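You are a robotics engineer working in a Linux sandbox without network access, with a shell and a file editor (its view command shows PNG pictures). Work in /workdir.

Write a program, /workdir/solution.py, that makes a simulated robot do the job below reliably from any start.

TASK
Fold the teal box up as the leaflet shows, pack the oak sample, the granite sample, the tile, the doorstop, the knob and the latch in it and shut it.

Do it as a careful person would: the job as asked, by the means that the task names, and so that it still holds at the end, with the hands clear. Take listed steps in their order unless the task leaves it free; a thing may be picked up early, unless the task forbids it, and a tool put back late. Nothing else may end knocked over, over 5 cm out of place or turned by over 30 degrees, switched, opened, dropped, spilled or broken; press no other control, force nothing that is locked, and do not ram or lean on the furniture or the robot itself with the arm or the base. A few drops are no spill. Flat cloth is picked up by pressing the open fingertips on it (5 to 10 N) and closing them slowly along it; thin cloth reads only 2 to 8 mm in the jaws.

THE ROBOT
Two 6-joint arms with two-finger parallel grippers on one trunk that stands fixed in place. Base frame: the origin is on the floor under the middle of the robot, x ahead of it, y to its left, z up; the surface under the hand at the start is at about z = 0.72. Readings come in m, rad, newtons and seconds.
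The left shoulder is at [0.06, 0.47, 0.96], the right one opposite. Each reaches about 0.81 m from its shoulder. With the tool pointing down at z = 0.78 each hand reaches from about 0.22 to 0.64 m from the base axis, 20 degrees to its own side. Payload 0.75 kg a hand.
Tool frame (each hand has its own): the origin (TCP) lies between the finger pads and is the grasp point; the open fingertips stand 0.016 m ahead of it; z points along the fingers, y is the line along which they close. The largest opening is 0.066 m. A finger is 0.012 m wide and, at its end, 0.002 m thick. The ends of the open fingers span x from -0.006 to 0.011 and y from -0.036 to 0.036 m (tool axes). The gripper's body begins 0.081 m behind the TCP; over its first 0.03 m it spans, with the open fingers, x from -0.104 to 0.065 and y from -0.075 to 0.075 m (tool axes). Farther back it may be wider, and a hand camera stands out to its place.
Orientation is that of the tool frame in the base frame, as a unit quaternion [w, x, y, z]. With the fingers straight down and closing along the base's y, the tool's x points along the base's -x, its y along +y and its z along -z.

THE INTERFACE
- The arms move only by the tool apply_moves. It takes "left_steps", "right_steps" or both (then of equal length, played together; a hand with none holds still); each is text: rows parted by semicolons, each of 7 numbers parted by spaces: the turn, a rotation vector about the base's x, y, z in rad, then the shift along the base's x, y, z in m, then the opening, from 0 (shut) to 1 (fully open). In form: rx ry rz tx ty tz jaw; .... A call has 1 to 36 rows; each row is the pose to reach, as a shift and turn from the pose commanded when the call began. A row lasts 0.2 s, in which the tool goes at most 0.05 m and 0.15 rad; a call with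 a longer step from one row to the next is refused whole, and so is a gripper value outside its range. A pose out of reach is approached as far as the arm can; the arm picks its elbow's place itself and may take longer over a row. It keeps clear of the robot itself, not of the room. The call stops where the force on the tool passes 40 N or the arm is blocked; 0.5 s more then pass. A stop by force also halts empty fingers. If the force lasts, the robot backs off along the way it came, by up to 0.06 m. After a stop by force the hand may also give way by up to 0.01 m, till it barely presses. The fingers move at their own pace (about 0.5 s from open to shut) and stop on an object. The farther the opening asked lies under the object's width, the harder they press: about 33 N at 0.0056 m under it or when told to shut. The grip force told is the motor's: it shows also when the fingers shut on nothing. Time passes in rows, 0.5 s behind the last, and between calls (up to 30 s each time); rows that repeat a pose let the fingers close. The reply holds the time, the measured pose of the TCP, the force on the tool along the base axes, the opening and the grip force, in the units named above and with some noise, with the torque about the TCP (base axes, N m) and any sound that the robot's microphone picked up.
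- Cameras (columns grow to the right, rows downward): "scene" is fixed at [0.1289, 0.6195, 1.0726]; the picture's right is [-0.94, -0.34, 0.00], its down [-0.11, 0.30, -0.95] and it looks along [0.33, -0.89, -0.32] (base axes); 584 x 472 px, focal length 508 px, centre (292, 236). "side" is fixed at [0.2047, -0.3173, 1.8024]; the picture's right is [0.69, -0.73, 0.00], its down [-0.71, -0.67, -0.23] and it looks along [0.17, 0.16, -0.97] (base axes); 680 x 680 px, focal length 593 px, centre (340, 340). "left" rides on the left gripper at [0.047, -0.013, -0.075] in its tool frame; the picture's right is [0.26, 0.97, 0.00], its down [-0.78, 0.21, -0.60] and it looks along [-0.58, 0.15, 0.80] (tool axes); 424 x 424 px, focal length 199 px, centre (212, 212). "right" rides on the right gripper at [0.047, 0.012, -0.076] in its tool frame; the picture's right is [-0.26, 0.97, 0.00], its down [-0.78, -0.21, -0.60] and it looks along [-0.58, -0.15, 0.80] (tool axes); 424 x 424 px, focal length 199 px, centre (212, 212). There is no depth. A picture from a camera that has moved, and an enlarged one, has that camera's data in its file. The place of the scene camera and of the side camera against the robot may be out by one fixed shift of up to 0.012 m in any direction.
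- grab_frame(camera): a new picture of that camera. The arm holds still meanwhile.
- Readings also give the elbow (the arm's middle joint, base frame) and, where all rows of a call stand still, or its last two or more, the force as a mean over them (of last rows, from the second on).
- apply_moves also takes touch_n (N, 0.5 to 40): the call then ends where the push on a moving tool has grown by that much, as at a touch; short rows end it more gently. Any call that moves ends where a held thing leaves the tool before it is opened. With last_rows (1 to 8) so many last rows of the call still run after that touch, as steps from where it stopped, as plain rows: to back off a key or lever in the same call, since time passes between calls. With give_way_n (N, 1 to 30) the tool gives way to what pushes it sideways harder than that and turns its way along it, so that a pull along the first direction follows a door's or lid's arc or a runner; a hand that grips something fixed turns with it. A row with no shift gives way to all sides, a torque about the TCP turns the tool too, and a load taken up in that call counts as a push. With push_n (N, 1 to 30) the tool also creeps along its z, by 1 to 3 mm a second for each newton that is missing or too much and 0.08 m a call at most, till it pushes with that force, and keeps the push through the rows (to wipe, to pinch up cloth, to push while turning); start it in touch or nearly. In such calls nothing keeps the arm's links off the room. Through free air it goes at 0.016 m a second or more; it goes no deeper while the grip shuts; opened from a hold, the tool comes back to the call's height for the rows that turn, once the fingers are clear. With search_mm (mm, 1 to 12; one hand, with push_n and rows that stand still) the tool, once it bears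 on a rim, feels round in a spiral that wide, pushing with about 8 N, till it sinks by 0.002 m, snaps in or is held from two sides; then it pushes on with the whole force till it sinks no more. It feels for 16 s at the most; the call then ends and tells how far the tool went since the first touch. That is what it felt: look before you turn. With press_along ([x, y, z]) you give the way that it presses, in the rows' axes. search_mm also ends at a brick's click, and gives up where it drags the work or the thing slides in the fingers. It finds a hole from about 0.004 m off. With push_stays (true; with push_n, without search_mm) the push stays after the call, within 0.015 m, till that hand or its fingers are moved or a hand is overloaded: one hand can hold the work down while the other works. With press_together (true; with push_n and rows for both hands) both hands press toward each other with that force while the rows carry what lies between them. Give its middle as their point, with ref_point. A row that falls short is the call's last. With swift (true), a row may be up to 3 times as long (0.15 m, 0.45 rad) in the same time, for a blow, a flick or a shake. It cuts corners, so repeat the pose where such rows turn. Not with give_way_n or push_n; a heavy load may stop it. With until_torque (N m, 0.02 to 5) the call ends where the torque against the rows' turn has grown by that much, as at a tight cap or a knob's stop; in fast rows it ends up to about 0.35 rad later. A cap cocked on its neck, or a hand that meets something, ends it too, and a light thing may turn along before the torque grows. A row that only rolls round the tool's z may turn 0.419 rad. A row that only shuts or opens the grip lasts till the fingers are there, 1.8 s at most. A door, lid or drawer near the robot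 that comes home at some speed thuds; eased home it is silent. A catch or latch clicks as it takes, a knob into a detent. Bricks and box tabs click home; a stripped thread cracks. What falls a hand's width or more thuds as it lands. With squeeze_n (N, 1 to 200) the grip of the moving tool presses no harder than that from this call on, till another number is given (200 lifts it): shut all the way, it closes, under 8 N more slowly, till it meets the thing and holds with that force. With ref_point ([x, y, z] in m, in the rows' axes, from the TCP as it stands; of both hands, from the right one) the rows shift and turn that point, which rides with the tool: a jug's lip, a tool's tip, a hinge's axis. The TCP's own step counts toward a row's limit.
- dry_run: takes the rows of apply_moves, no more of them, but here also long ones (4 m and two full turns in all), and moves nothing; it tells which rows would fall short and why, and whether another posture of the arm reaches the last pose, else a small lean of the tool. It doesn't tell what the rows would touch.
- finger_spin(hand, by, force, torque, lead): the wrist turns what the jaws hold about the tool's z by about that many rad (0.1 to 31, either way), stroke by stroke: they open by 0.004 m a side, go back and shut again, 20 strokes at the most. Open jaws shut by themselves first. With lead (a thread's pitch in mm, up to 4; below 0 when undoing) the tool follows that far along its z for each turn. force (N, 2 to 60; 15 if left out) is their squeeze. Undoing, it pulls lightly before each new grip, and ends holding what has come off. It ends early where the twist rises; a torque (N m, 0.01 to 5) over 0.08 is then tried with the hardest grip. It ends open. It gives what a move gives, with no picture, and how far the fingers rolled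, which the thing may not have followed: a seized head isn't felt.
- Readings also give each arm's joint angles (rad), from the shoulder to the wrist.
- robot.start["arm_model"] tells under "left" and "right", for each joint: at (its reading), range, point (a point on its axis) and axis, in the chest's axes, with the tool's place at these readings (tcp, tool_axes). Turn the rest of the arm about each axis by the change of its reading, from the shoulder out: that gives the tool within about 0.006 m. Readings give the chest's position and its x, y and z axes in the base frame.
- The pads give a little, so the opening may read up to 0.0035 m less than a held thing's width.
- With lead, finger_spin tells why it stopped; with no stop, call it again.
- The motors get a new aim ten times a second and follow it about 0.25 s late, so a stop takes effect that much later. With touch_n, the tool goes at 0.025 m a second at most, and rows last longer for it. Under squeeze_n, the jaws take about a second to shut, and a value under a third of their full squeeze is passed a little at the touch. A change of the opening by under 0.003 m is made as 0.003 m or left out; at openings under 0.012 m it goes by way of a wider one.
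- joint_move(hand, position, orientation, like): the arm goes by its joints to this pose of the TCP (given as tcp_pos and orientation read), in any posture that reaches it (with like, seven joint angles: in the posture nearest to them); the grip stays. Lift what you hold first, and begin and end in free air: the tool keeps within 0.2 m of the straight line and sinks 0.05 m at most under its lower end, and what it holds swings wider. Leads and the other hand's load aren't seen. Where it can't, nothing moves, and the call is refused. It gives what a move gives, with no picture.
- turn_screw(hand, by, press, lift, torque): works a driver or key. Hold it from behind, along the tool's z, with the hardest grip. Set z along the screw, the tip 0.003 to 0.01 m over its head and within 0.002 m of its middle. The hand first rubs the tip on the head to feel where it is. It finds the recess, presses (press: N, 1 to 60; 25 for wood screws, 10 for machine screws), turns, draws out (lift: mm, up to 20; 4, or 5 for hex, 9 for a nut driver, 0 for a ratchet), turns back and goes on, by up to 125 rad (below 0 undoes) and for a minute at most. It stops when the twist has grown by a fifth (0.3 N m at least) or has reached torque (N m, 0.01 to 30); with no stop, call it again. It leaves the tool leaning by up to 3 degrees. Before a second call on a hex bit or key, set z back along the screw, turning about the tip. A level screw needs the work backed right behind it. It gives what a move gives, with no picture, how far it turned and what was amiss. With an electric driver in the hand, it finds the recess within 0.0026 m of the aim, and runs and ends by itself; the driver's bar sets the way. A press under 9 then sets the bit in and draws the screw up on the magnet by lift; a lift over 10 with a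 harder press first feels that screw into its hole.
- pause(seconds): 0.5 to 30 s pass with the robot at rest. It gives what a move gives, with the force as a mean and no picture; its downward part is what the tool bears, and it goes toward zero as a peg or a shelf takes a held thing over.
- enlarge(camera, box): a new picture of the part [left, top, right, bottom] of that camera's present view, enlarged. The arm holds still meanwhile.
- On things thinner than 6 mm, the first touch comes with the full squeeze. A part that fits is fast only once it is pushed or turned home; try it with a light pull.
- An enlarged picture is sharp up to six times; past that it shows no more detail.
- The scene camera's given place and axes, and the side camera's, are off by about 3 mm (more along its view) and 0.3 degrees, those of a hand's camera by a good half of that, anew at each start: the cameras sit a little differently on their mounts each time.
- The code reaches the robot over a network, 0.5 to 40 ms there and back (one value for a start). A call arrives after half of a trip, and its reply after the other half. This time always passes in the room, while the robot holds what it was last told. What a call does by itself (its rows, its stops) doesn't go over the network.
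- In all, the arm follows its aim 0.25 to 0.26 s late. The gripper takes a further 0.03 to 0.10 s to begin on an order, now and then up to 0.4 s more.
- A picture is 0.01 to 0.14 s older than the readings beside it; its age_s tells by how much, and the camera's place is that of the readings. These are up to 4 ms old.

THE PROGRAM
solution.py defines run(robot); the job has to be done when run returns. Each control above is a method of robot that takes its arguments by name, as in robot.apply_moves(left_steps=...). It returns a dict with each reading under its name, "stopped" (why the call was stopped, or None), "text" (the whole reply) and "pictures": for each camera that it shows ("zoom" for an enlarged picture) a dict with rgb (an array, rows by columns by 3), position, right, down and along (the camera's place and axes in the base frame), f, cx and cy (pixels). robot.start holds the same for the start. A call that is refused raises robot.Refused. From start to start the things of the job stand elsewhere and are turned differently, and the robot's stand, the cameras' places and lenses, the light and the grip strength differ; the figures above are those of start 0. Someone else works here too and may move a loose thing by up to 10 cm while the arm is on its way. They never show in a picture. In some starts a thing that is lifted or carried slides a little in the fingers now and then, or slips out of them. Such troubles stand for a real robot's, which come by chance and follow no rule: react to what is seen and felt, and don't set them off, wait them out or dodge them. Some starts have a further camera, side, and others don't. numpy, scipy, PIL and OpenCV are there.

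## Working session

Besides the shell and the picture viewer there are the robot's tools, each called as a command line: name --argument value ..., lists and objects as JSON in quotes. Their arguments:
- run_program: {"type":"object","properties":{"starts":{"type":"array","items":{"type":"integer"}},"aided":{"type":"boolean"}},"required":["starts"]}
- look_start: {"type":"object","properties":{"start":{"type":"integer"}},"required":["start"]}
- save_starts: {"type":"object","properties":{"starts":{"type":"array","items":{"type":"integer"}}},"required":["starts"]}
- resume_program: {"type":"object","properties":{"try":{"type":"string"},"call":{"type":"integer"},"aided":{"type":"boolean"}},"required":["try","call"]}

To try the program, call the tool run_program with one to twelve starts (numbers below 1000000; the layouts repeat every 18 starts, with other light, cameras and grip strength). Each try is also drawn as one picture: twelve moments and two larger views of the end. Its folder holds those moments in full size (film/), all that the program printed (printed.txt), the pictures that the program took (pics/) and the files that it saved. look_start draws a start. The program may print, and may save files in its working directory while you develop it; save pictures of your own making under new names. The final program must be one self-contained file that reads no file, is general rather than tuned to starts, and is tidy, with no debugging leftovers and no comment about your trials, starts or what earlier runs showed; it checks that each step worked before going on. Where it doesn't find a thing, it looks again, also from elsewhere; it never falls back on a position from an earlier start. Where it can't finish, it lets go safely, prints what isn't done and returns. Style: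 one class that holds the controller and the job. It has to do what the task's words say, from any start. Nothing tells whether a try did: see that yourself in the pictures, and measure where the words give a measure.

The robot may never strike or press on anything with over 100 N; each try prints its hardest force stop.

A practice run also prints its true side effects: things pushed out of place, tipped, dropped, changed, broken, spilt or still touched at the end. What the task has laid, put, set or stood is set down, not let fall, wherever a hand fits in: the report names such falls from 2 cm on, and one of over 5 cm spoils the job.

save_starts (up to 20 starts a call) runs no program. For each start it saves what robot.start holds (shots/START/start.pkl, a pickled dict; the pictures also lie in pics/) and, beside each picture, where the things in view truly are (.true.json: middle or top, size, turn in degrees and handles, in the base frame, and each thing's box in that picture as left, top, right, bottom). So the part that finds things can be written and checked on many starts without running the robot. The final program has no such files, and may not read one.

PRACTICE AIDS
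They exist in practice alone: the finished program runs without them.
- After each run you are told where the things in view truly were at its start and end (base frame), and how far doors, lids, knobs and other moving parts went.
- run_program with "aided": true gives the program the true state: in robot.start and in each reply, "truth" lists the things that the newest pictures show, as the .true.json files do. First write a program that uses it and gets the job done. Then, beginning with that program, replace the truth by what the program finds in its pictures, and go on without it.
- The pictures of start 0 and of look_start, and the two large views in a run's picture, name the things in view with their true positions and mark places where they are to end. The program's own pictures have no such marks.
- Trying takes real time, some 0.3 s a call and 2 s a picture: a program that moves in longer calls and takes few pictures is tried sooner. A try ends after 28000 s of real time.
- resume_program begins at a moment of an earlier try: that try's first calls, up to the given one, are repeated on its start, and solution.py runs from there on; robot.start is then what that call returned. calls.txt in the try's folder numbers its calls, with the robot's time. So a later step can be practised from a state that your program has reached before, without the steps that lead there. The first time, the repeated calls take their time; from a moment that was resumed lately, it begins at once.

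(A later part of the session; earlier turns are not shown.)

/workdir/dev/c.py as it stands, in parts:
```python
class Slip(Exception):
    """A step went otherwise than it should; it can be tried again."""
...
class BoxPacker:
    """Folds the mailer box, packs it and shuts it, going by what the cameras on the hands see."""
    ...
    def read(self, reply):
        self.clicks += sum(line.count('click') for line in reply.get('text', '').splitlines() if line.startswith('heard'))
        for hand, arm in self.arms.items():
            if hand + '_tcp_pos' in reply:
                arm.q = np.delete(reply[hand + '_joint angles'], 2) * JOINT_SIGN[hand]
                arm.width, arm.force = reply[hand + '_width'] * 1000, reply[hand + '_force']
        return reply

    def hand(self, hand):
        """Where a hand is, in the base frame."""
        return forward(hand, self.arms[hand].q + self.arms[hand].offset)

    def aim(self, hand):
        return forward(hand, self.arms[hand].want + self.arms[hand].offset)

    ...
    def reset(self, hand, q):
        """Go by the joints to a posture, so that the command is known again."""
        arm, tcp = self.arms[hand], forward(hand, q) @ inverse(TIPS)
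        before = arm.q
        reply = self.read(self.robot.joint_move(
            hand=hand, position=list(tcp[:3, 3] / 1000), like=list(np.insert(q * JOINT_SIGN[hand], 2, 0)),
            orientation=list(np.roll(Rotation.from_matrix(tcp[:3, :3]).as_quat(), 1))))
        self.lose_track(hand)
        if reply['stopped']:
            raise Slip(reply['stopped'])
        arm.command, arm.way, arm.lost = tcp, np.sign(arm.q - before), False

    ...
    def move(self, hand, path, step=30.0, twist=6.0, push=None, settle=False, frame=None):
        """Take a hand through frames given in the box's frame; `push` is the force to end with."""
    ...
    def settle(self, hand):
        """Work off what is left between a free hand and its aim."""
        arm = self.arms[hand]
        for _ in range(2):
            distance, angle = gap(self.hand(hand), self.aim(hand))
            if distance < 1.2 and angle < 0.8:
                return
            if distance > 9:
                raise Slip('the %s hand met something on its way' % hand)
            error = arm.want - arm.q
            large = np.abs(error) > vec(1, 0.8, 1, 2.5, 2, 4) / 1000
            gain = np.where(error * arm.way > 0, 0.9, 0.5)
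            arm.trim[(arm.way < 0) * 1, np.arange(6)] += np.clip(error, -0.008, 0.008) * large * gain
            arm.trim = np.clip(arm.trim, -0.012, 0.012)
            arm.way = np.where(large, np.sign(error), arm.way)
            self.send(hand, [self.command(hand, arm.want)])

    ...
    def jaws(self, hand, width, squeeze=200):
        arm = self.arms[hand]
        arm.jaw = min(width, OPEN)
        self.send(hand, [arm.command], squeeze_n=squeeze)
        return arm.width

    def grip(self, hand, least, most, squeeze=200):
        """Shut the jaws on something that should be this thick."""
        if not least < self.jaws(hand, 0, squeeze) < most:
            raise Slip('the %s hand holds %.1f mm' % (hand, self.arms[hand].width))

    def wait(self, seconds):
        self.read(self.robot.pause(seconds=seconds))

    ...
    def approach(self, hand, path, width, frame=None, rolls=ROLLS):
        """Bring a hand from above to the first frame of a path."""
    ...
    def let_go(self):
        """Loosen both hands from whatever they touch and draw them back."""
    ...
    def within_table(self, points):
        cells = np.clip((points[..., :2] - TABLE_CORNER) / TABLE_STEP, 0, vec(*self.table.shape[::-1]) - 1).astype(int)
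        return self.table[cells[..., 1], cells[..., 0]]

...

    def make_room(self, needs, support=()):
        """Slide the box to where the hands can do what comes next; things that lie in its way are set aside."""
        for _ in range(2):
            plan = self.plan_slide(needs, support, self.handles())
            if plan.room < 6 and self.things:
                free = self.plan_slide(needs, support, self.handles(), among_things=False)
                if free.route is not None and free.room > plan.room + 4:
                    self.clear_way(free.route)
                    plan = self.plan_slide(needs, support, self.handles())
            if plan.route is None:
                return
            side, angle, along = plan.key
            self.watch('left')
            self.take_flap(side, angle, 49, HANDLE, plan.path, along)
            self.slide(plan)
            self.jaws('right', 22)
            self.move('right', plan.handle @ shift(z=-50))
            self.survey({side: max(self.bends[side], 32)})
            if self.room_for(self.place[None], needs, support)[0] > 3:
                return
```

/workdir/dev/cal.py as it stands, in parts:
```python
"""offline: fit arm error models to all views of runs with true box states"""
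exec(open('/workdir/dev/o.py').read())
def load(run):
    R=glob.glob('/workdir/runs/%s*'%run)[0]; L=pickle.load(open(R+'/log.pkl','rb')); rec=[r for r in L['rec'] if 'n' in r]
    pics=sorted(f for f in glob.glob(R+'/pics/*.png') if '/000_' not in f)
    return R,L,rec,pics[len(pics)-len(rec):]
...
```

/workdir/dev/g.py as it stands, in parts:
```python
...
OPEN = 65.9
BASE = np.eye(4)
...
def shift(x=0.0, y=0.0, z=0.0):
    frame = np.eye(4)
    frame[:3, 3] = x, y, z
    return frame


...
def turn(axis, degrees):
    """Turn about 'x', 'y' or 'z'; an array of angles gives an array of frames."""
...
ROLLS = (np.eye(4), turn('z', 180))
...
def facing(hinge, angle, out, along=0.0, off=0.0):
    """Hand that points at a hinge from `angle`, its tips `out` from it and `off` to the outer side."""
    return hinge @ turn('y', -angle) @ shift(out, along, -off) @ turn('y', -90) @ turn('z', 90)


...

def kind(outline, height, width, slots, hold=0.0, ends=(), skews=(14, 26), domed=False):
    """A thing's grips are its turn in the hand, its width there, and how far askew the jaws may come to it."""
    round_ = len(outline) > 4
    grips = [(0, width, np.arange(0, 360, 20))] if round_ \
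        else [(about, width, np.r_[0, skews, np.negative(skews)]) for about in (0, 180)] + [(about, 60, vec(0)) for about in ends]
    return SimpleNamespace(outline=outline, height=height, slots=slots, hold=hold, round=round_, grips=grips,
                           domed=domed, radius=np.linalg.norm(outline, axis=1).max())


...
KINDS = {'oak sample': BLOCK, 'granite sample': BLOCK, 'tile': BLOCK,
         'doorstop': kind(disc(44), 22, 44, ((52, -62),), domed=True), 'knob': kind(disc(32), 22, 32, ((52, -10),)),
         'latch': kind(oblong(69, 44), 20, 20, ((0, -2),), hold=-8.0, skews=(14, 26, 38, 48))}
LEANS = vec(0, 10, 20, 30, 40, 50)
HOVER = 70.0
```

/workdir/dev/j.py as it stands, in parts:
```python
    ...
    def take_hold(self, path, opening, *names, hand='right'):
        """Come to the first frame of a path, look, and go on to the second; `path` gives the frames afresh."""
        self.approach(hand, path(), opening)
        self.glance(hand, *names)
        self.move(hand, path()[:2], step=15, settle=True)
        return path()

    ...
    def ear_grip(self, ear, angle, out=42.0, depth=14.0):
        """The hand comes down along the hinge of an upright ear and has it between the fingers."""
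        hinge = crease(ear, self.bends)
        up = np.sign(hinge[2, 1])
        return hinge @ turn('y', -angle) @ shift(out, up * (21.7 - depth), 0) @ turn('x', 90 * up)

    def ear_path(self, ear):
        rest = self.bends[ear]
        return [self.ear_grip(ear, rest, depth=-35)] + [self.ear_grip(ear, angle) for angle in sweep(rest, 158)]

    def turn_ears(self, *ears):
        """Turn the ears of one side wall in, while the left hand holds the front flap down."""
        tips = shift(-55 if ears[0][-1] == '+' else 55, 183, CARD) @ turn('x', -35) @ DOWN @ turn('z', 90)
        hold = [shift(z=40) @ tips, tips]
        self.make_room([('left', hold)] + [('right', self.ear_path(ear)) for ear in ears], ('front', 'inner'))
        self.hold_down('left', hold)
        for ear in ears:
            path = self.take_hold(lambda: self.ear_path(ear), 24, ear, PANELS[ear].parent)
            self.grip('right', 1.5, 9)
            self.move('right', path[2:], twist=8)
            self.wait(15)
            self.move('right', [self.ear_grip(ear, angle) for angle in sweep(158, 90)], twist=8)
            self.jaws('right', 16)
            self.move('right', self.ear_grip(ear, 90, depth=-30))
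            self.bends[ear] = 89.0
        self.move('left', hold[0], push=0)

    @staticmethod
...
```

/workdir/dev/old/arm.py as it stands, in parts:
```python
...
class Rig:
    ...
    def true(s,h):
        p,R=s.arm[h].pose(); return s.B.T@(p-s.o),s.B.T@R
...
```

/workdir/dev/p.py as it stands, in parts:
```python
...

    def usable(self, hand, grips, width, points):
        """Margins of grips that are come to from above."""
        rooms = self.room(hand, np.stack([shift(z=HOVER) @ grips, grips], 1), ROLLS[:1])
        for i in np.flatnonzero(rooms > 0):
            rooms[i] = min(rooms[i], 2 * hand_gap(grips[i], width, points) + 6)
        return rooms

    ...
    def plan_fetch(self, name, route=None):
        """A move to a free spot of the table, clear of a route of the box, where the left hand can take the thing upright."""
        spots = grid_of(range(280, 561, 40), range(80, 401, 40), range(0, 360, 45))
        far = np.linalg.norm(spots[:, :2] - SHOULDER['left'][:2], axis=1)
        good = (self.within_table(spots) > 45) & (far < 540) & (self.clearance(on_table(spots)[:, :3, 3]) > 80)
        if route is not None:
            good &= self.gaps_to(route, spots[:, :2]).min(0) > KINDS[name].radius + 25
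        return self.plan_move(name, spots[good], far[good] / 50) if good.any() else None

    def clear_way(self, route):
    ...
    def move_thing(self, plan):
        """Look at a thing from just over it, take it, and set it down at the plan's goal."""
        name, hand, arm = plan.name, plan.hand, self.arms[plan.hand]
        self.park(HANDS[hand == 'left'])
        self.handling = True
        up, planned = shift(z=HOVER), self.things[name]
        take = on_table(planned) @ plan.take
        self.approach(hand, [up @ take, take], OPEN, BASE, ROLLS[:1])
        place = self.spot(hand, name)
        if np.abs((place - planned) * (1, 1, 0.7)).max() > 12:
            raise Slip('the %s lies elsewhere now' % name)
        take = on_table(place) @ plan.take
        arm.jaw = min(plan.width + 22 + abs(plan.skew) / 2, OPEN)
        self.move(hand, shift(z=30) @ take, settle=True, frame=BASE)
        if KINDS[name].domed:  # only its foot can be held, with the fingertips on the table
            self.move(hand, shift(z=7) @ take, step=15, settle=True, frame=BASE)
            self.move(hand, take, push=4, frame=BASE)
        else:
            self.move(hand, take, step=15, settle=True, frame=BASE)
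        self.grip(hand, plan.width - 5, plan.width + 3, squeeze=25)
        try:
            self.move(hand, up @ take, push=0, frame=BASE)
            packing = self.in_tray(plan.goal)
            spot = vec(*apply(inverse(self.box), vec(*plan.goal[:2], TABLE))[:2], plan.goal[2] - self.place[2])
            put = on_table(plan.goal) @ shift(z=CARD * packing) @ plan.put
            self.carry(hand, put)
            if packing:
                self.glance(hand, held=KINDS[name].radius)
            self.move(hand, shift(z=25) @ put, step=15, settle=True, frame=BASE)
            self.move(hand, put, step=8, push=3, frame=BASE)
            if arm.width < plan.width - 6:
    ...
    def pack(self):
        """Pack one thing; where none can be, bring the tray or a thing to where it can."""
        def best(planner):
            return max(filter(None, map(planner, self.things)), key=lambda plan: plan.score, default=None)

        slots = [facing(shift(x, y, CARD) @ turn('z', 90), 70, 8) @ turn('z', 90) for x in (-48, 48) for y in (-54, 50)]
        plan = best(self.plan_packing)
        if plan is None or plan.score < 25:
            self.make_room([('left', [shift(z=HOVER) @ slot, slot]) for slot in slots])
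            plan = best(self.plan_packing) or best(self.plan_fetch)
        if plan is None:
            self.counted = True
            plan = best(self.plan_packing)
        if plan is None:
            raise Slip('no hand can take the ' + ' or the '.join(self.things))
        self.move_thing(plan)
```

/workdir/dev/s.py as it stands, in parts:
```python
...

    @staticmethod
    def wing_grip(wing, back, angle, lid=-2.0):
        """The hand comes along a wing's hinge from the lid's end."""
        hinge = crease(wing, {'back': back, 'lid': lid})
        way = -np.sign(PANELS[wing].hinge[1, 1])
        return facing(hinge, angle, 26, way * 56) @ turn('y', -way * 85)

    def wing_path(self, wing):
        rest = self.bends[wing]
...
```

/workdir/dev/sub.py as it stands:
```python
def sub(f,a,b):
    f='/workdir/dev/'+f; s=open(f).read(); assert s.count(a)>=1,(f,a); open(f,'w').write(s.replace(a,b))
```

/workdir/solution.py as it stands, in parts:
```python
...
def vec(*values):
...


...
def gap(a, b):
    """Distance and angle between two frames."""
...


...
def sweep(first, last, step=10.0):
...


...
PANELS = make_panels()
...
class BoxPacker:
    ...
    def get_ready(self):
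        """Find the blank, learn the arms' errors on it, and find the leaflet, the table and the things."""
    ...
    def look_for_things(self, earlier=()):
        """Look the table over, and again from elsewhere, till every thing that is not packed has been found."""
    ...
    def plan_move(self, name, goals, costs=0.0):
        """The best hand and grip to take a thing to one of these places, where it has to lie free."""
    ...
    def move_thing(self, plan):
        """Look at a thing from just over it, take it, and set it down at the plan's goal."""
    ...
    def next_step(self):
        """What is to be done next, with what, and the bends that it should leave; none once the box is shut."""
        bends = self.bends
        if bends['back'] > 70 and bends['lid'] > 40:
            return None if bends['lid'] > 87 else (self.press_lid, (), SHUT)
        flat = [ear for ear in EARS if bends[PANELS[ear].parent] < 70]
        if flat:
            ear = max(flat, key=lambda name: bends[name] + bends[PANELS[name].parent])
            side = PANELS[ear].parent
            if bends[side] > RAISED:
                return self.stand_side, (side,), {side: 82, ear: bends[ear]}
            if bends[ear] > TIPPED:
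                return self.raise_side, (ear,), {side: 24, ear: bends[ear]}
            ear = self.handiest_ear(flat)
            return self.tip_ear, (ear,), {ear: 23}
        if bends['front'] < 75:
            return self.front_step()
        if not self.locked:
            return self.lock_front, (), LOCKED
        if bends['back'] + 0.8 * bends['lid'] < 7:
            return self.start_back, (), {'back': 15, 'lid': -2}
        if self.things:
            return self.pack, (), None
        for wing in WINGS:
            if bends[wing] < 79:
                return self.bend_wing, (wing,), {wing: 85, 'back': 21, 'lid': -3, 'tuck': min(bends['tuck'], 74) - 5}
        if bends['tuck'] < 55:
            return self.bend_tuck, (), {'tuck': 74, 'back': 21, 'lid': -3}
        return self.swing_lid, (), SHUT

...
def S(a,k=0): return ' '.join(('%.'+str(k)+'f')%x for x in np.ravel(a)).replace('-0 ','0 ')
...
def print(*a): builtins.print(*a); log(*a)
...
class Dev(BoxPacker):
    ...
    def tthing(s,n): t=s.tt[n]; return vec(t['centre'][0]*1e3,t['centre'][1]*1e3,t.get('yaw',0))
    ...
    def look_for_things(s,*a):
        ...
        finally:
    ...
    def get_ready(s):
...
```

View /tmp/a.png

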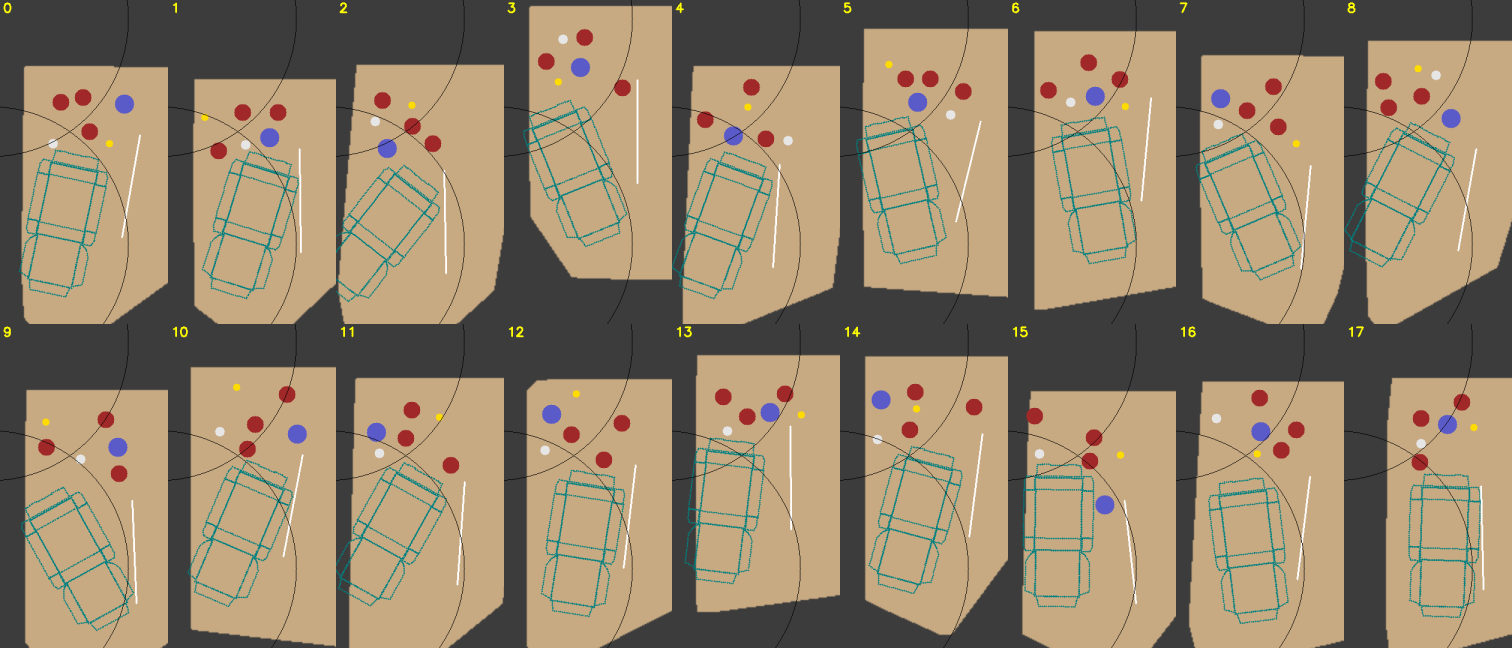

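```bash
cd /workdir/dev
python3 - <<'E'
from sub import sub
sub('c.py','''        for _ in range(2):
            distance, angle = gap(self.hand(hand), self.aim(hand))
            if distance < 1.2 and angle < 0.8:
                return
            if distance > 9:
                raise Slip('the %s hand met something on its way' % hand)
''','''        for tries in range(3):
            distance, angle = gap(self.hand(hand), self.aim(hand))
            if distance < 1.2 and angle < 0.8 or tries == 2 and distance < 3:
                return
            if distance > 18 or distance > 7 and arm.force @ (self.hand(hand) - self.aim(hand))[:3, 3] > 14 * distance:
                raise Slip('the %s hand met something on its way' % hand)
''')
sub('j.py','''            self.wait(15)
            self.move('right', [self.ear_grip(ear, angle) for angle in sweep(158, 90)], twist=8)
            self.jaws('right', 16)
            self.move('right', self.ear_grip(ear, 90, depth=-30))
            self.bends[ear] = 89.0
''','''            self.wait(15)
            self.bends[side] = 88.0  # the ear draws its wall upright, from where that springs back a little
            self.move('right', [self.ear_grip(ear, angle) for angle in sweep(158, 90)], twist=8)
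            self.jaws('right', 16)
            self.move('right', self.ear_grip(ear, 90, depth=-30))
            self.bends.update({ear: 89.0, side: 82.0})
''')
sub('j.py','''            path = self.take_hold(lambda: self.ear_path(ear), 24, ear, PANELS[ear].parent)
''','''            side = PANELS[ear].parent
            path = self.take_hold(lambda: self.ear_path(ear), 24, ear, side)
''')
E
cat x_probe.py | head -8
cat > x_slip.py <<'E'
def work(s):
    s.get_ready(); n='knob'
    spots=[vec(335,60,0),vec(335,20,0)]
    for i in range(12):
        s.line=''; sq=(25,8)[i%2]
        s.grip=lambda h,a,b,squeeze=0: BoxPacker.grip(s,h,15,40,sq)
        plan=s.plan_move(n,np.array([spots[i%2]+(0,0,a) for a in range(0,360,45)]))
        if plan is None: print('no plan'); break
        p0=s.tthing(n)
        try: s.move_thing(plan); print(i,sq,'ok',s.line)
        except Slip as e:
            s.let_go(); s.wait(3); s.look_for_things(); print(i,sq,str(e)[:50],S(p0),'->',S(s.tthing(n)),{k:v for k,v in s.tt[n].items() if k in('tilt','centre')},s.line)
Dev.work=work
E
./mk dev; cat x_slip.py >> ../solution.py
```

```text
import re
def run(robot):
    b=BoxPacker(robot)
    for hand,y in (('right',-110),('right',-330)):
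      for roll in (0,90,180):
        out=[]
        for z,lean in ((725,0),(745,0),(770,0),(800,0),(840,0),(900,0),(725,20),(750,20),(790,20),(725,35),(750,35),(790,35),(725,50),(750,50),(790,50)):
```

run_program --starts '[1]' --aided true

```text
start 1: the program ran to its end; ended at 308 s after 249 calls; force stops 0; side effects: none; picture: runs/059_start1/film.png
truly, at the start (base frame, m): teal box middle [0.466, -0.304, 0.721], turned 163.0 degrees; oak sample middle [0.311, -0.078, 0.729], turned 119.0 degrees; teal box inside top [0.465, -0.305, 0.723], turned 163.0 degrees; granite sample middle [0.558, 0.08, 0.729], turned 3.0 degrees; tile middle [0.412, 0.08, 0.729], turned -104.0 degrees; doorstop middle [0.423, -0.055, 0.731], turned -2.0 degrees; knob middle [0.254, 0.062, 0.731], turned -50.0 degrees; latch middle [0.524, -0.024, 0.73], turned 71.0 degrees; teal box right side middle [0.35, -0.268, 0.721], turned to 0.0 degrees (shut 90.0, open 0.0); teal box right front ear middle [0.388, -0.146, 0.721], turned to -0.0 degrees (shut 90.0, open 0.0); teal box front wall middle [0.503, -0.183, 0.721], turned to -0.0 degrees (shut 90.0, open 0.0); teal box back wall middle [0.429, -0.424, 0.721], turned to -0.0 degrees (shut 90.0, open 0.0); teal box inner wall middle [0.519, -0.13, 0.721], turned to 0.0 degrees (shut 90.0, open 0.0); teal box right back ear middle [0.313, -0.388, 0.721], turned to 0.0 degrees (shut 90.0, open 0.0); teal box wall top middle [0.511, -0.156, 0.721], turned to -0.0 degrees (shut 90.0, open 0.0); teal box left side middle [0.582, -0.339, 0.721], turned to 0.0 degrees (shut 90.0, open 0.0)
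truly, at the end (base frame, m): teal box middle [0.466, -0.304, 0.721], turned 163.0 degrees; oak sample middle [0.311, -0.078, 0.729], turned 119.0 degrees; teal box inside top [0.465, -0.305, 0.723], turned 163.0 degrees; granite sample middle [0.558, 0.08, 0.729], turned 3.0 degrees; tile middle [0.412, 0.08, 0.729], turned -104.0 degrees; doorstop middle [0.423, -0.055, 0.731], turned -2.0 degrees; knob middle [0.331, 0.023, 0.731], turned -45.0 degrees; latch middle [0.524, -0.024, 0.73], turned 71.0 degrees; teal box right front ear middle [0.388, -0.146, 0.721], turned to -0.0 degrees (shut 90.0, open 0.0); teal box inner wall middle [0.519, -0.13, 0.721], turned to 0.0 degrees (shut 90.0, open 0.0); teal box wall top middle [0.511, -0.156, 0.721], turned to -0.0 degrees (shut 90.0, open 0.0); teal box front wall middle [0.503, -0.183, 0.721], turned to -0.0 degrees (shut 90.0, open 0.0); teal box right side middle [0.35, -0.268, 0.721], turned to 0.0 degrees (shut 90.0, open 0.0); teal box right back ear middle [0.313, -0.388, 0.721], turned to 0.0 degrees (shut 90.0, open 0.0); teal box right lid wing middle [0.286, -0.51, 0.721], turned to 0.0 degrees (shut 90.0, open 0.0); teal box back wall middle [0.429, -0.424, 0.721], turned to -0.0 degrees (shut 90.0, open 0.0)
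truly, parts that move: teal box right side turns from 90 (shut) to 0 (open) degrees: 0 at the start, 0 to 0 on the way, 0 at the end; teal box right front ear turns from 90 (shut) to 0 (open) degrees: -0 at the start, -0 to -0 on the way, -0 at the end; teal box front wall turns from 90 (shut) to 0 (open) degrees: -0 at the start, -0 to -0 on the way, -0 at the end; teal box back wall turns from 90 (shut) to 0 (open) degrees: -0 at the start, -0 to -0 on the way, -0 at the end; teal box inner wall turns from 90 (shut) to 0 (open) degrees: 0 at the start, 0 to 0 on the way, 0 at the end; teal box right back ear turns from 90 (shut) to 0 (open) degrees: 0 at the start, 0 to 0 on the way, 0 at the end; teal box wall top turns from 90 (shut) to 0 (open) degrees: -0 at the start, -0 to -0 on the way, -0 at the end; teal box left side turns from 90 (shut) to 0 (open) degrees: 0 at the start, 0 to 0 on the way, 0 at the end
44 ready [464 -303 -17] err[-1.7 1.0 -0.0] leaflet[650 -265]  things oak [-3 -1 1] gran[3 -3 -0] tile[-1 0 1] door[-1 -3] knob[-1 -0] latc[4 -3 -0]
0 25 the left hand holds 0.0 mm 254 62 -50 -> 326 20 -51 {'centre': [0.326, 0.02, 0.731], 'tilt': 0}  knob:l[3 -1] w0.0 things oak [-1 -1 1] gran[3 -3 0] tile[0 0 -0] door[1 -4] knob[0 -1] latc[4 -4 1]
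1 8 ok  knob:l[1 -1] w29.6
2 25 ok  knob:l[1 -0] w29.9
3 8 ok  knob:l[1 -0] w30.9
4 25 ok  knob:l[1 -0] w30.7
5 8 ok  knob:l[1 -0] w29.1
6 25 ok  knob:l[1 -0] w29.6
7 8 ok  knob:l[2 -0] w28.9
8 25 ok  knob:l[2 -0] w29.1
9 8 ok  knob:l[2 -0] w29.1
10 25 ok  knob:l[1 1] w29.4
11 8 ok  knob:l[1 -0] w29.4
END calls 249 t 308 cpu 8 {}
```

```bash
cd /workdir/dev && python3 - <<'E'
import json,glob,cv2,numpy as np
best={}
for f in glob.glob('/workdir/shots/*/pics/000_scene.true.json'):
    T=json.load(open(f)); T=T if isinstance(T,list) else T.get('things',T)
    for t in T:
        if t['name'] in('knob','oak sample','latch'):
            b=t.get('box') or t.get('picture_box') or [v for k,v in t.items() if 'box' in k or 'px' in k][0]
            best.setdefault(t['name'],[]).append((b[2]-b[0],f,b))
rows=[]
for n,l in best.items():
    l.sort(reverse=True); ims=[]
    for w,f,b in l[:4]:
        im=cv2.imread(f.replace('.true.json','.png')); cx,cy=int((b[0]+b[2])/2),int((b[1]+b[3])/2); r=int(w*.7)
        im=cv2.copyMakeBorder(im,99,99,99,99,0)
        ims.append(cv2.resize(im[cy+99-r:cy+99+r,cx+99-r:cx+99+r],(260,260),interpolation=cv2.INTER_CUBIC))
    rows.append(np.hstack(ims))
cv2.imwrite('/tmp/a.png',np.vstack(rows))
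E
```

```text
Traceback (most recent call last):
  File "<stdin>", line 7, in <module>
IndexError: list index out of range
```

View /tmp/a.png

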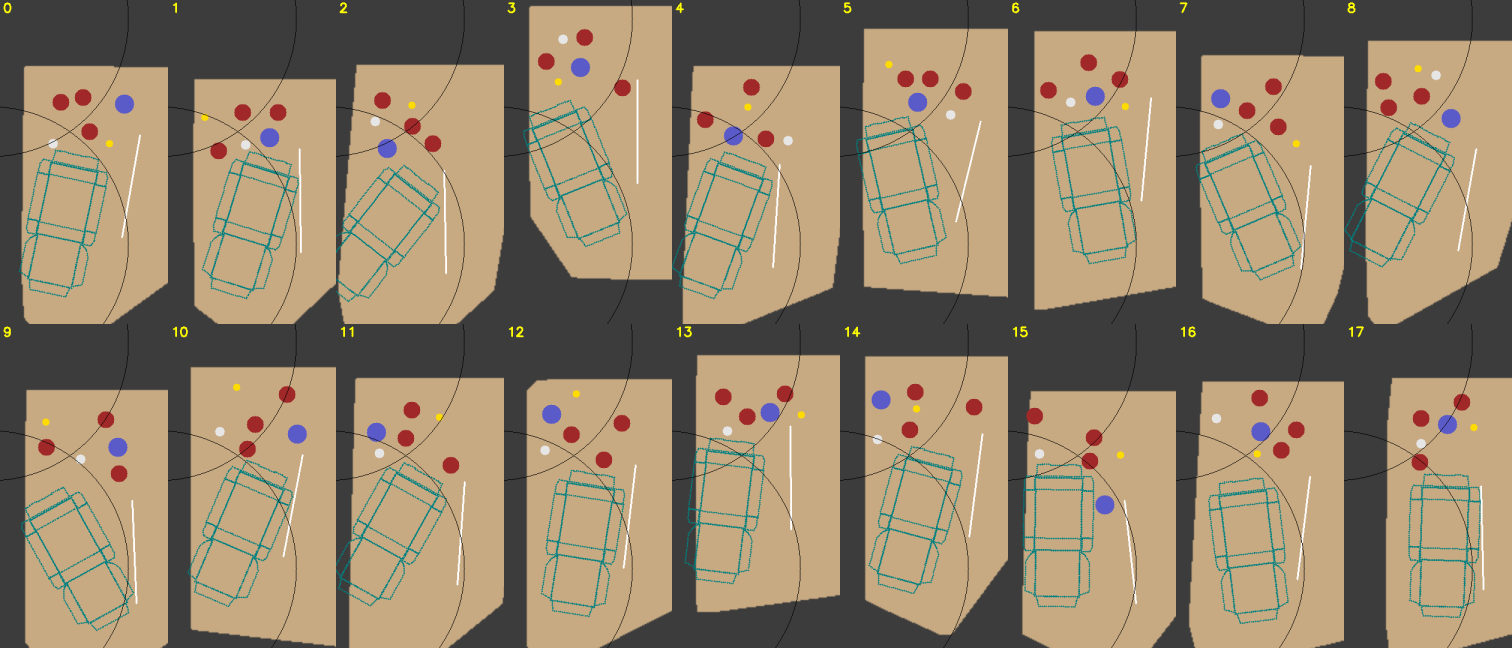

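```bash
cd /workdir/dev && python3 - <<'E'
import json,glob,cv2,numpy as np
exec(open('/workdir/dev/o.py').read())
best={}
for f in glob.glob('/workdir/shots/*/pics/000_scene.true.json'):
    T=json.load(open(f)); T=T if isinstance(T,list) else T.get('things',T); J=json.load(open(f.replace('.true','')))
    for t in T:
        if t['name'] in('knob','oak sample','latch'):
            d=np.array(t['centre'])-J['position']; z=d@J['along']; u=J['cx']+J['f']*(d@J['right'])/z; v=J['cy']+J['f']*(d@J['down'])/z
            best.setdefault(t['name'],[]).append((J['f']/z*(.035 if t['name']=='knob' else .06),f,(u,v)))
rows=[]
for n,l in best.items():
    l.sort(reverse=True); ims=[]
    for w,f,b in l[:8:2]:
        im=cv2.imread(f.replace('.true.json','.png')); cx,cy=int(b[0]),int(b[1]); r=int(w*.7)
        im=cv2.copyMakeBorder(im,99,99,99,99,0)
        ims.append(cv2.resize(im[cy+99-r:cy+99+r,cx+99-r:cx+99+r],(220,220),interpolation=cv2.INTER_CUBIC))
    rows.append(np.hstack(ims))
cv2.imwrite('/tmp/b.png',np.vstack(rows))
E
```

```text
(no output)
```

View /tmp/b.png

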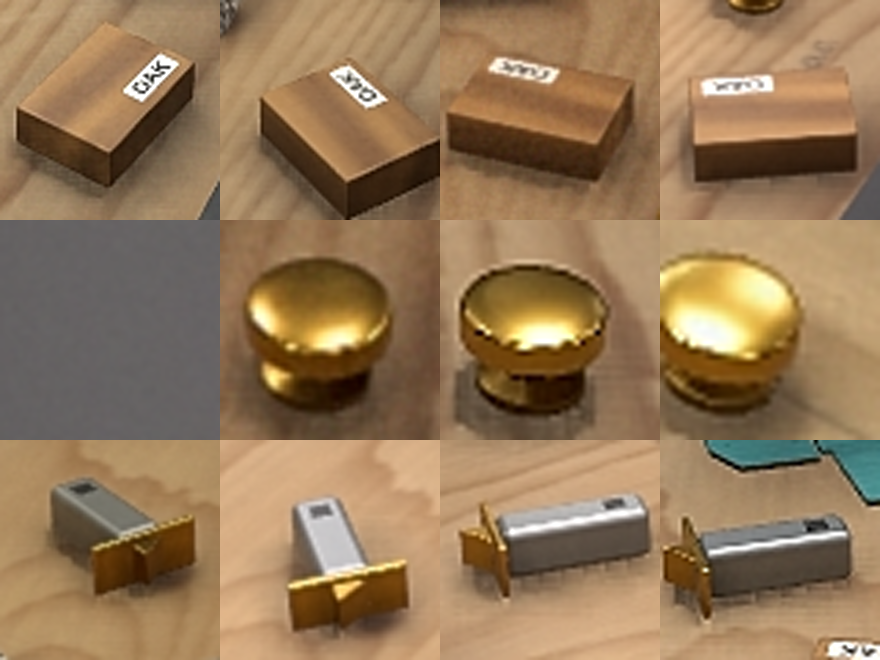

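```bash
cd /workdir/dev && python3 - <<'E'
from sub import sub
sub('p.py','''-np.inf) - LEANS[:, None] / 6 \\''','''-np.inf) - LEANS[:, None] / 3 \\''')
sub('p.py','''        return self.plan_move(name, spots[good], far[good] / 50) if good.any() else None
''','''        costs = far / 50 - np.minimum(self.within_table(spots), 140) / 10
        return self.plan_move(name, spots[good], costs[good]) if good.any() else None
''')
sub('p.py','''        self.approach(hand, [up @ take, take], OPEN, BASE, ROLLS[:1])
''','''        self.approach(hand, [self.hover(take), take], OPEN, BASE, ROLLS[:1])
''')
sub('p.py','''np.stack([shift(z=HOVER) @ grips, grips], 1)''','''np.stack([shift(z=HOVER) @ grips, self.hover(grips), grips], 1)''')
sub('p.py','''    def usable(self''','''    @staticmethod
    def hover(grips):
        """From where the hand's camera has in view what is to be gripped."""
        frames = grips @ shift(z=-HOVER / 2)
        frames[..., 2, 3] = grips[..., 2, 3] + HOVER
        return frames

    def usable(self''')
sub('p.py','''plan.width + 3, squeeze=25)
        try:
            self.move(hand, up @ take, push=0, frame=BASE)
''','''plan.width + 3, squeeze=KINDS[name].squeeze)
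        try:
            self.move(hand, up @ take, step=7, push=0, frame=BASE)
''')
sub('g.py','''skews=(14, 26), domed=False):''','''skews=(14, 26), domed=False, squeeze=25):''')
sub('g.py','''domed=domed, radius''','''domed=domed, squeeze=squeeze, radius''')
sub('g.py','''((52, -10),)),''','''((52, -10),), squeeze=10),''')
sub('p.py','''        if plan is None or plan.score < 25:
            self.make_room([('left', [shift(z=HOVER) @ slot, slot]) for slot in slots])
''','''        if plan is None or plan.score < 32:
            self.make_room([('left', [shift(z=HOVER) @ slot, slot]) for slot in slots], clearing=plan is None)
''')
sub('c.py','''support=()):
        """Slide the box to where''','''support=(), clearing=True):
        """Slide the box to where''')
sub('c.py','''            if plan.room < 6 and self.things:''','''            if plan.room < 6 and self.things and clearing:''')
sub('s.py','''facing(hinge, angle, 26, way * 56) @ turn('y', -way * 85)''','''facing(hinge, angle, 33, way * 56) @ turn('y', -way * 85)''')
E
./dry; python3 - <<'E'
import re
for l in open('/tmp/dry.txt'):
    i=l.find('starB'); print(l.split()[0], l[i+5:l.find('| calls')].replace(' k0','').replace('bend','')[:330])
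E
```

```text
0 slides 7 til:l FETCH doo:l FETCH calls 400 rows 2983 16s
1 slides 8 kno:l FETCH doo:l FETCH oak:l FETCH calls 419 rows 2998 16s
2 slides 11 oak:l FETCH til:l FETCH lat:l FETCH pack[34,-4,8]!5 bendWw+[40,-20,0]!5 calls 453 rows 3167 12s
3 slides 9 calls 392 rows 2738 10s
4 slides 8 stanSs+!3 stanSs-[40,-64,56]!7 gra:l FETCH lat:l FETCH bendWw+[40,-22,0]!5 calls 420 rows 3060 14s
5 slides 8 calls 381 rows 2705 9s
6 slides 8 calls 384 rows 2777 10s
7 slides 9 calls 396 rows 2755 10s
8 slides 9 calls 405 rows 2889 9s
9 slides 7 oak:l FETCH doo:l FETCH calls 400 rows 2911 11s
10 slides 10 oak:l FETCH calls 422 rows 3157 18s
11 slides 9 lat:l FETCH oak:l FETCH doo:l FETCH calls 440 rows 3172 16s
12 slides 8 raisSf-[46,-60,24]!6 calls 388 rows 2918 10s
13 slides 8 calls 393 rows 2804 9s
14 slides 10 calls 403 rows 2832 11s
15 slides 9 til:r FETCH lat:r FETCH til:l FETCH lat:l FETCH doo:l FETCH calls 459 rows 3347 13s
16 slides 8 calls 384 rows 2898 9s
17 slides 7 doo:l FETCH oak:l FETCH calls 402 rows 2952 14s
0  oak:l l0/0 doo:r l20/20 kno:r l20/20 gra:l l0/0 pack[34,-2,0] til:l l0/0 lat:l l30/30 k-48 Ww+[37,-10,8] Ww- T swinL[37,-12,8] 
1  oak:l l0/0 doo:r l30/30 kno:r l20/20 lat:r l20/20 til:l l0/0 pack[32,-6,0] gra:l l20/20 pack[35,-2,8] Ww+ Ww- T swinL[35,-8,24] 
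2 [39,-10,-8] gra:l l0/0 doo:r l0/0 lat:l l0/0 pack[34,-4,8]!5 kno:l l10/10 oak:l l0/0 til:l l10/10 Ww+[40,-20,0]!5 Ww- T swinL 
3  gra:l l0/0 kno:l l30/30 lat:l l20/20 doo:l l20/20 pack[35,-2,8] oak:l l10/10 til:l l10/10 k14 Ww+ Ww- T swinL[35,-8,24] 
4  gra:l l0/0 til:l l10/10 kno:l l20/20 lat:l l0/10 doo:r l30/30 pack[34,-4,8] oak:r l30/20 k-14 Ww+[40,-22,0]!5 Ww- T swinL 
5  oak:l l0/0 kno:l l30/30 lat:l l20/20 til:l l0/0 pack[35,-2,8] doo:l l20/20 gra:l l20/20 k-26 Ww+ Ww- T swinL[34,-10,8] 
6  gra:l l0/0 doo:r l30/30 kno:l l30/30 til:l l0/0 pack[34,-2,0] lat:l l0/0 oak:l l10/10 Ww+[37,-2,8] Ww- T swinL[36,-8,24] 
7  doo:r l0/0 lat:l l20/20 oak:l l0/0 pack[33,-6,8] gra:l l0/0 kno:r l40/40 pack[35,-2,8] til:r l30/20 k14 Ww+ Ww- T swinL[35,-8,24] 
8  gra:l l0/0 lat:l l20/20 kno:l l10/10 pack[34,-2,0] til:l l0/0 doo:l l20/20 oak:l l10/10 Ww+[48,-14,-8] Ww- T swinL[46,-18,8] 
9  oak:l l0/0 kno:l l30/30 til:l l0/0 pack[34,-4,8] doo:l l30/30 gra:r l30/20 lat:l l40/30 k-14 Ww+ Ww- T swinL[34,-10,8] 
10  doo:r l20/20 gra:l l0/0 pack[32,-8,16] kno:l l20/20 til:l l10/10 lat:l l50/30 k-48 oak:l FETCH LONG l20/20 oak:l l10/10 pack[35,-2,8] Ww+[37,-10,8] Ww- T swinL[37,-12,8] 
11  til:l l0/0 kno:l l30/30 lat:l l20/20 oak:l l0/0 pack[33,-4,0] doo:l l30/30 gra:r l30/20 k-26 Ww+[48,-14,-8] Ww- T swinL[46,-18,8] 
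12  doo:r l0/0 lat:l l30/30 gra:l l0/0 pack[32,-6,0] kno:l l20/20 oak:r l20/20 k14 pack[35,-2,8] til:l l30/10 k26 Ww+ Ww- T swinL[34,-8,24] 
13  oak:l l0/0 doo:r l20/20 kno:l l30/30 gra:l l0/0 pack[35,-2,8] til:l l10/10 lat:l l0/0 Ww+ Ww- T swinL[35,-8,24] 
14  oak:l l0/0 doo:r l10/20 kno:l l10/10 pack[34,-4,0] lat:l l10/10 gra:l l10/10 k-14 til:l l40/20 k-26 Ww+[37,-4,8] Ww- T swinL[36,-8,24] 
15  til:l l0/0 lat:l l0/0 pack[33,-4,8] doo:l l30/30 kno:l l40/40 gra:l l10/10 k-26 oak:l l20/20 k26 Ww+ Ww- T swinL[33,-10,8] 
16  kno:r l10/10 doo:r l30/30 lat:l l30/30 oak:l l0/0 pack[35,-2,8] til:l l20/20 gra:l l20/10 Ww+ Ww- T swinL[35,-8,24] 
17  oak:l l0/0 gra:l l0/0 pack[38,0,0] til:l l0/0 lat:l l0/0 doo:l l20/20 kno:l l30/30 Ww+[42,0,0] Ww- T swinL[40,-14,8] 
```

```bash
cd /workdir/dev && ./mk dev
```

```text
(no output)
```

run_program --starts '[5]' --aided true

```text
start 5: the program ran to its end; ended at 1300 s after 661 calls; force stops 0; side effects: none; picture: runs/060_start5/film.png
truly, at the start (base frame, m): teal box middle [0.34, -0.156, 0.721], turned -167.0 degrees; oak sample middle [0.373, 0.221, 0.729], turned -10.0 degrees; teal box inside top [0.34, -0.158, 0.723], turned -167.0 degrees; granite sample middle [0.613, 0.169, 0.729], turned 45.0 degrees; tile middle [0.476, 0.22, 0.729], turned 139.0 degrees; doorstop middle [0.562, 0.071, 0.731], turned -97.0 degrees; knob middle [0.304, 0.282, 0.731], turned -83.0 degrees; latch middle [0.423, 0.123, 0.73], turned 14.0 degrees; teal box front wall middle [0.311, -0.033, 0.721], turned to -0.0 degrees (shut 90.0, open 0.0); teal box wall top middle [0.305, -0.006, 0.721], turned to -0.0 degrees (shut 90.0, open 0.0); teal box inner wall middle [0.298, 0.02, 0.721], turned to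 0.0 degrees (shut 90.0, open 0.0); teal box left front ear middle [0.429, -0.005, 0.721], turned to -0.0 degrees (shut 90.0, open 0.0); teal box left side middle [0.458, -0.129, 0.721], turned to 0.0 degrees (shut 90.0, open 0.0); teal box right front ear middle [0.193, -0.06, 0.721], turned to -0.0 degrees (shut 90.0, open 0.0); teal box right side middle [0.222, -0.184, 0.721], turned to 0.0 degrees (shut 90.0, open 0.0); teal box back wall middle [0.368, -0.279, 0.721], turned to -0.0 degrees (shut 90.0, open 0.0)
truly, at the end (base frame, m): teal box middle [0.335, -0.078, 0.721], turned -154.0 degrees; oak sample middle [0.267, -0.056, 0.732], turned 115.0 degrees; teal box inside top [0.336, -0.079, 0.723], turned -154.0 degrees; granite sample middle [0.31, -0.141, 0.732], turned -64.0 degrees; tile middle [0.358, -0.014, 0.732], turned 116.0 degrees; doorstop middle [0.407, -0.11, 0.734], turned -91.0 degrees; knob middle [0.384, -0.067, 0.734], turned 63.0 degrees; latch middle [0.338, -0.083, 0.733], turned -64.0 degrees; teal box right back ear middle [0.315, -0.197, 0.746], turned to 89.7 degrees (shut 90.0, open 0.0); teal box back wall middle [0.379, -0.17, 0.746], turned to 90.0 degrees (shut 90.0, open 0.0); teal box right lid wing middle [0.253, -0.12, 0.748], turned to 88.4 degrees (shut 90.0, open 0.0); teal box right side middle [0.248, -0.12, 0.746], turned to 89.5 degrees (shut 90.0, open 0.0); teal box left back ear middle [0.44, -0.136, 0.746], turned to 91.4 degrees (shut 90.0, open 0.0); teal box lid middle [0.337, -0.082, 0.768], turned to 91.6 degrees (shut 90.0, open 0.0)
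truly, parts that move: teal box front wall turns from 90 (shut) to 0 (open) degrees: -0 at the start, -1.2 to 90.5 on the way, 89.5 at the end; teal box wall top turns from 90 (shut) to 0 (open) degrees: -0 at the start, -0.3 to 102.5 on the way, 80.5 at the end; teal box inner wall turns from 90 (shut) to 0 (open) degrees: 0 at the start, 0 to 111.4 on the way, 98.6 at the end; teal box left front ear turns from 90 (shut) to 0 (open) degrees: -0 at the start, -6.9 to 158.2 on the way, 89.6 at the end; teal box left side turns from 90 (shut) to 0 (open) degrees: 0 at the start, -0.1 to 139.3 on the way, 88.7 at the end; teal box right front ear turns from 90 (shut) to 0 (open) degrees: -0 at the start, -5.3 to 156.8 on the way, 89.6 at the end; teal box right side turns from 90 (shut) to 0 (open) degrees: 0 at the start, -0.1 to 138.1 on the way, 89.5 at the end; teal box back wall turns from 90 (shut) to 0 (open) degrees: -0 at the start, -0.7 to 90 on the way, 90 at the end
42 ready [341 -154 13] err[0.9 2.2 0.3] leaflet[632 -175]  things oak [0 2 2] gran[4 4 0] tile[0 2 2] door[3 3] knob[-1 3] latc[3 3 1]
42 tip_ear be+ w56.2 | be+ 21
62 raise_side be+ w42.4 >[320 -160 0] (78 err[-1 3 0]  a[0.97 0.97]) | s+ 28
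78 stand_side s+ w6.2 | s+ 83 be+ 0
tip ear did not work: the box is not where it was
95 tip_ear fe- w1.9 >[390 -160 0] w0.0 w30.0 | 
138 tip_ear be- w57.5 (157 err[2 3 0]  a[0.98 0.98]) | be- 22
157 raise_side be- w42.4 >[460 -220 -8] (176 err[3 3 1]  a[0.98 0.98]) | s- 28
176 stand_side s- w6.5 (193 err[2 4 -0]  a[0.97 0.97]) | s- 82 be- 3
193 turn_ears fe-,be- w1.9 >[400 -220 0] (209 err[1 3 0]  a[0.99 0.99]) w1.9 w1.9 | fe- 90 be- 91
245 turn_ears fe+,be+ w1.9 >[380 -240 0] (261 err[2 3 0]  a[0.99 0.99]) w1.9 w1.9 | fe+ 89 be+ 90
298 start_front  w1.9 | front 25 fe- 85
313 raise_front  w1.9 >[360 -300 8] w4.1 w2.7 | front 42
347 curl_rim  w2.2 | front 35 rim 54
361 roll_in  w1.9 >[340 -100 -8] (378 err[1 2 1]  a[0.90 0.90 0.90 0.90]) w9.7 w8.9 w8.9 w8.9 <click, click> | front 90 rim 80 inner 99 s+ 89 s- 89
418 start_back  w8.4 (434 err[0 2 -0] fe+ 83/90 fe- 82/90 w- 8/0 a[0.92 0.93 0.92 0.93]) | back 16
434 pack  oak :l[1 4 2] w41.0 | lid -4
453 pack  knob:l[0 0] w29.2 | 
470 pack  latc:l[5 2 0] w19.2 | 
490 pack  w1.9 >[340 -20 8] (509 err[0 2 0] fe+ 82/90 fe- 82/90 a[0.99 0.99]) tile:l[0 2 1] w41.3 | 
530 pack  door:l[4 2] w42.4 | 
551 pack  gran:l[8 5 -0] w42.1 (578 err[1 3 0] fe+ 82/90 fe- 82/90 a[0.98 0.98]) | 
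578 bend_wing w+ w3.8 (595 err[2 3 0] fe+ 82/90 fe- 81/90 a[0.94 0.94]) | back 22 w+ 86 tuck -9
595 bend_wing w- w3.0 (611 err[3 3 0] fe+ 82/90 fe- 81/90 a[0.99 0.99]) | w- 88
611 bend_tuck  w1.9 (627 err[1 3 1] fe+ 82/90 fe- 81/90 a[1.00 1.00]) | tuck 75
627 swing_lid  w1.9 >[340 -80 24] (644 err[2 3 1] fe+ 82/90 fe- 81/90 a[0.99 0.99]) (659 err[1 -1 -0] fe+ 81/90 fe- 81/90 tuck 55/89 a[0.99 0.89]) | back 90 lid 92 tuck 89
The box is folded, packed and shut.
END calls 661 t 1300 cpu 91 {'oak ': '-51 50 12', 'gran': '-50 -46 12', 'tile': '49 47 12', 'door': '51 -60 14', 'knob': '49 -12 14', 'latc': '1 -6 13'}
```

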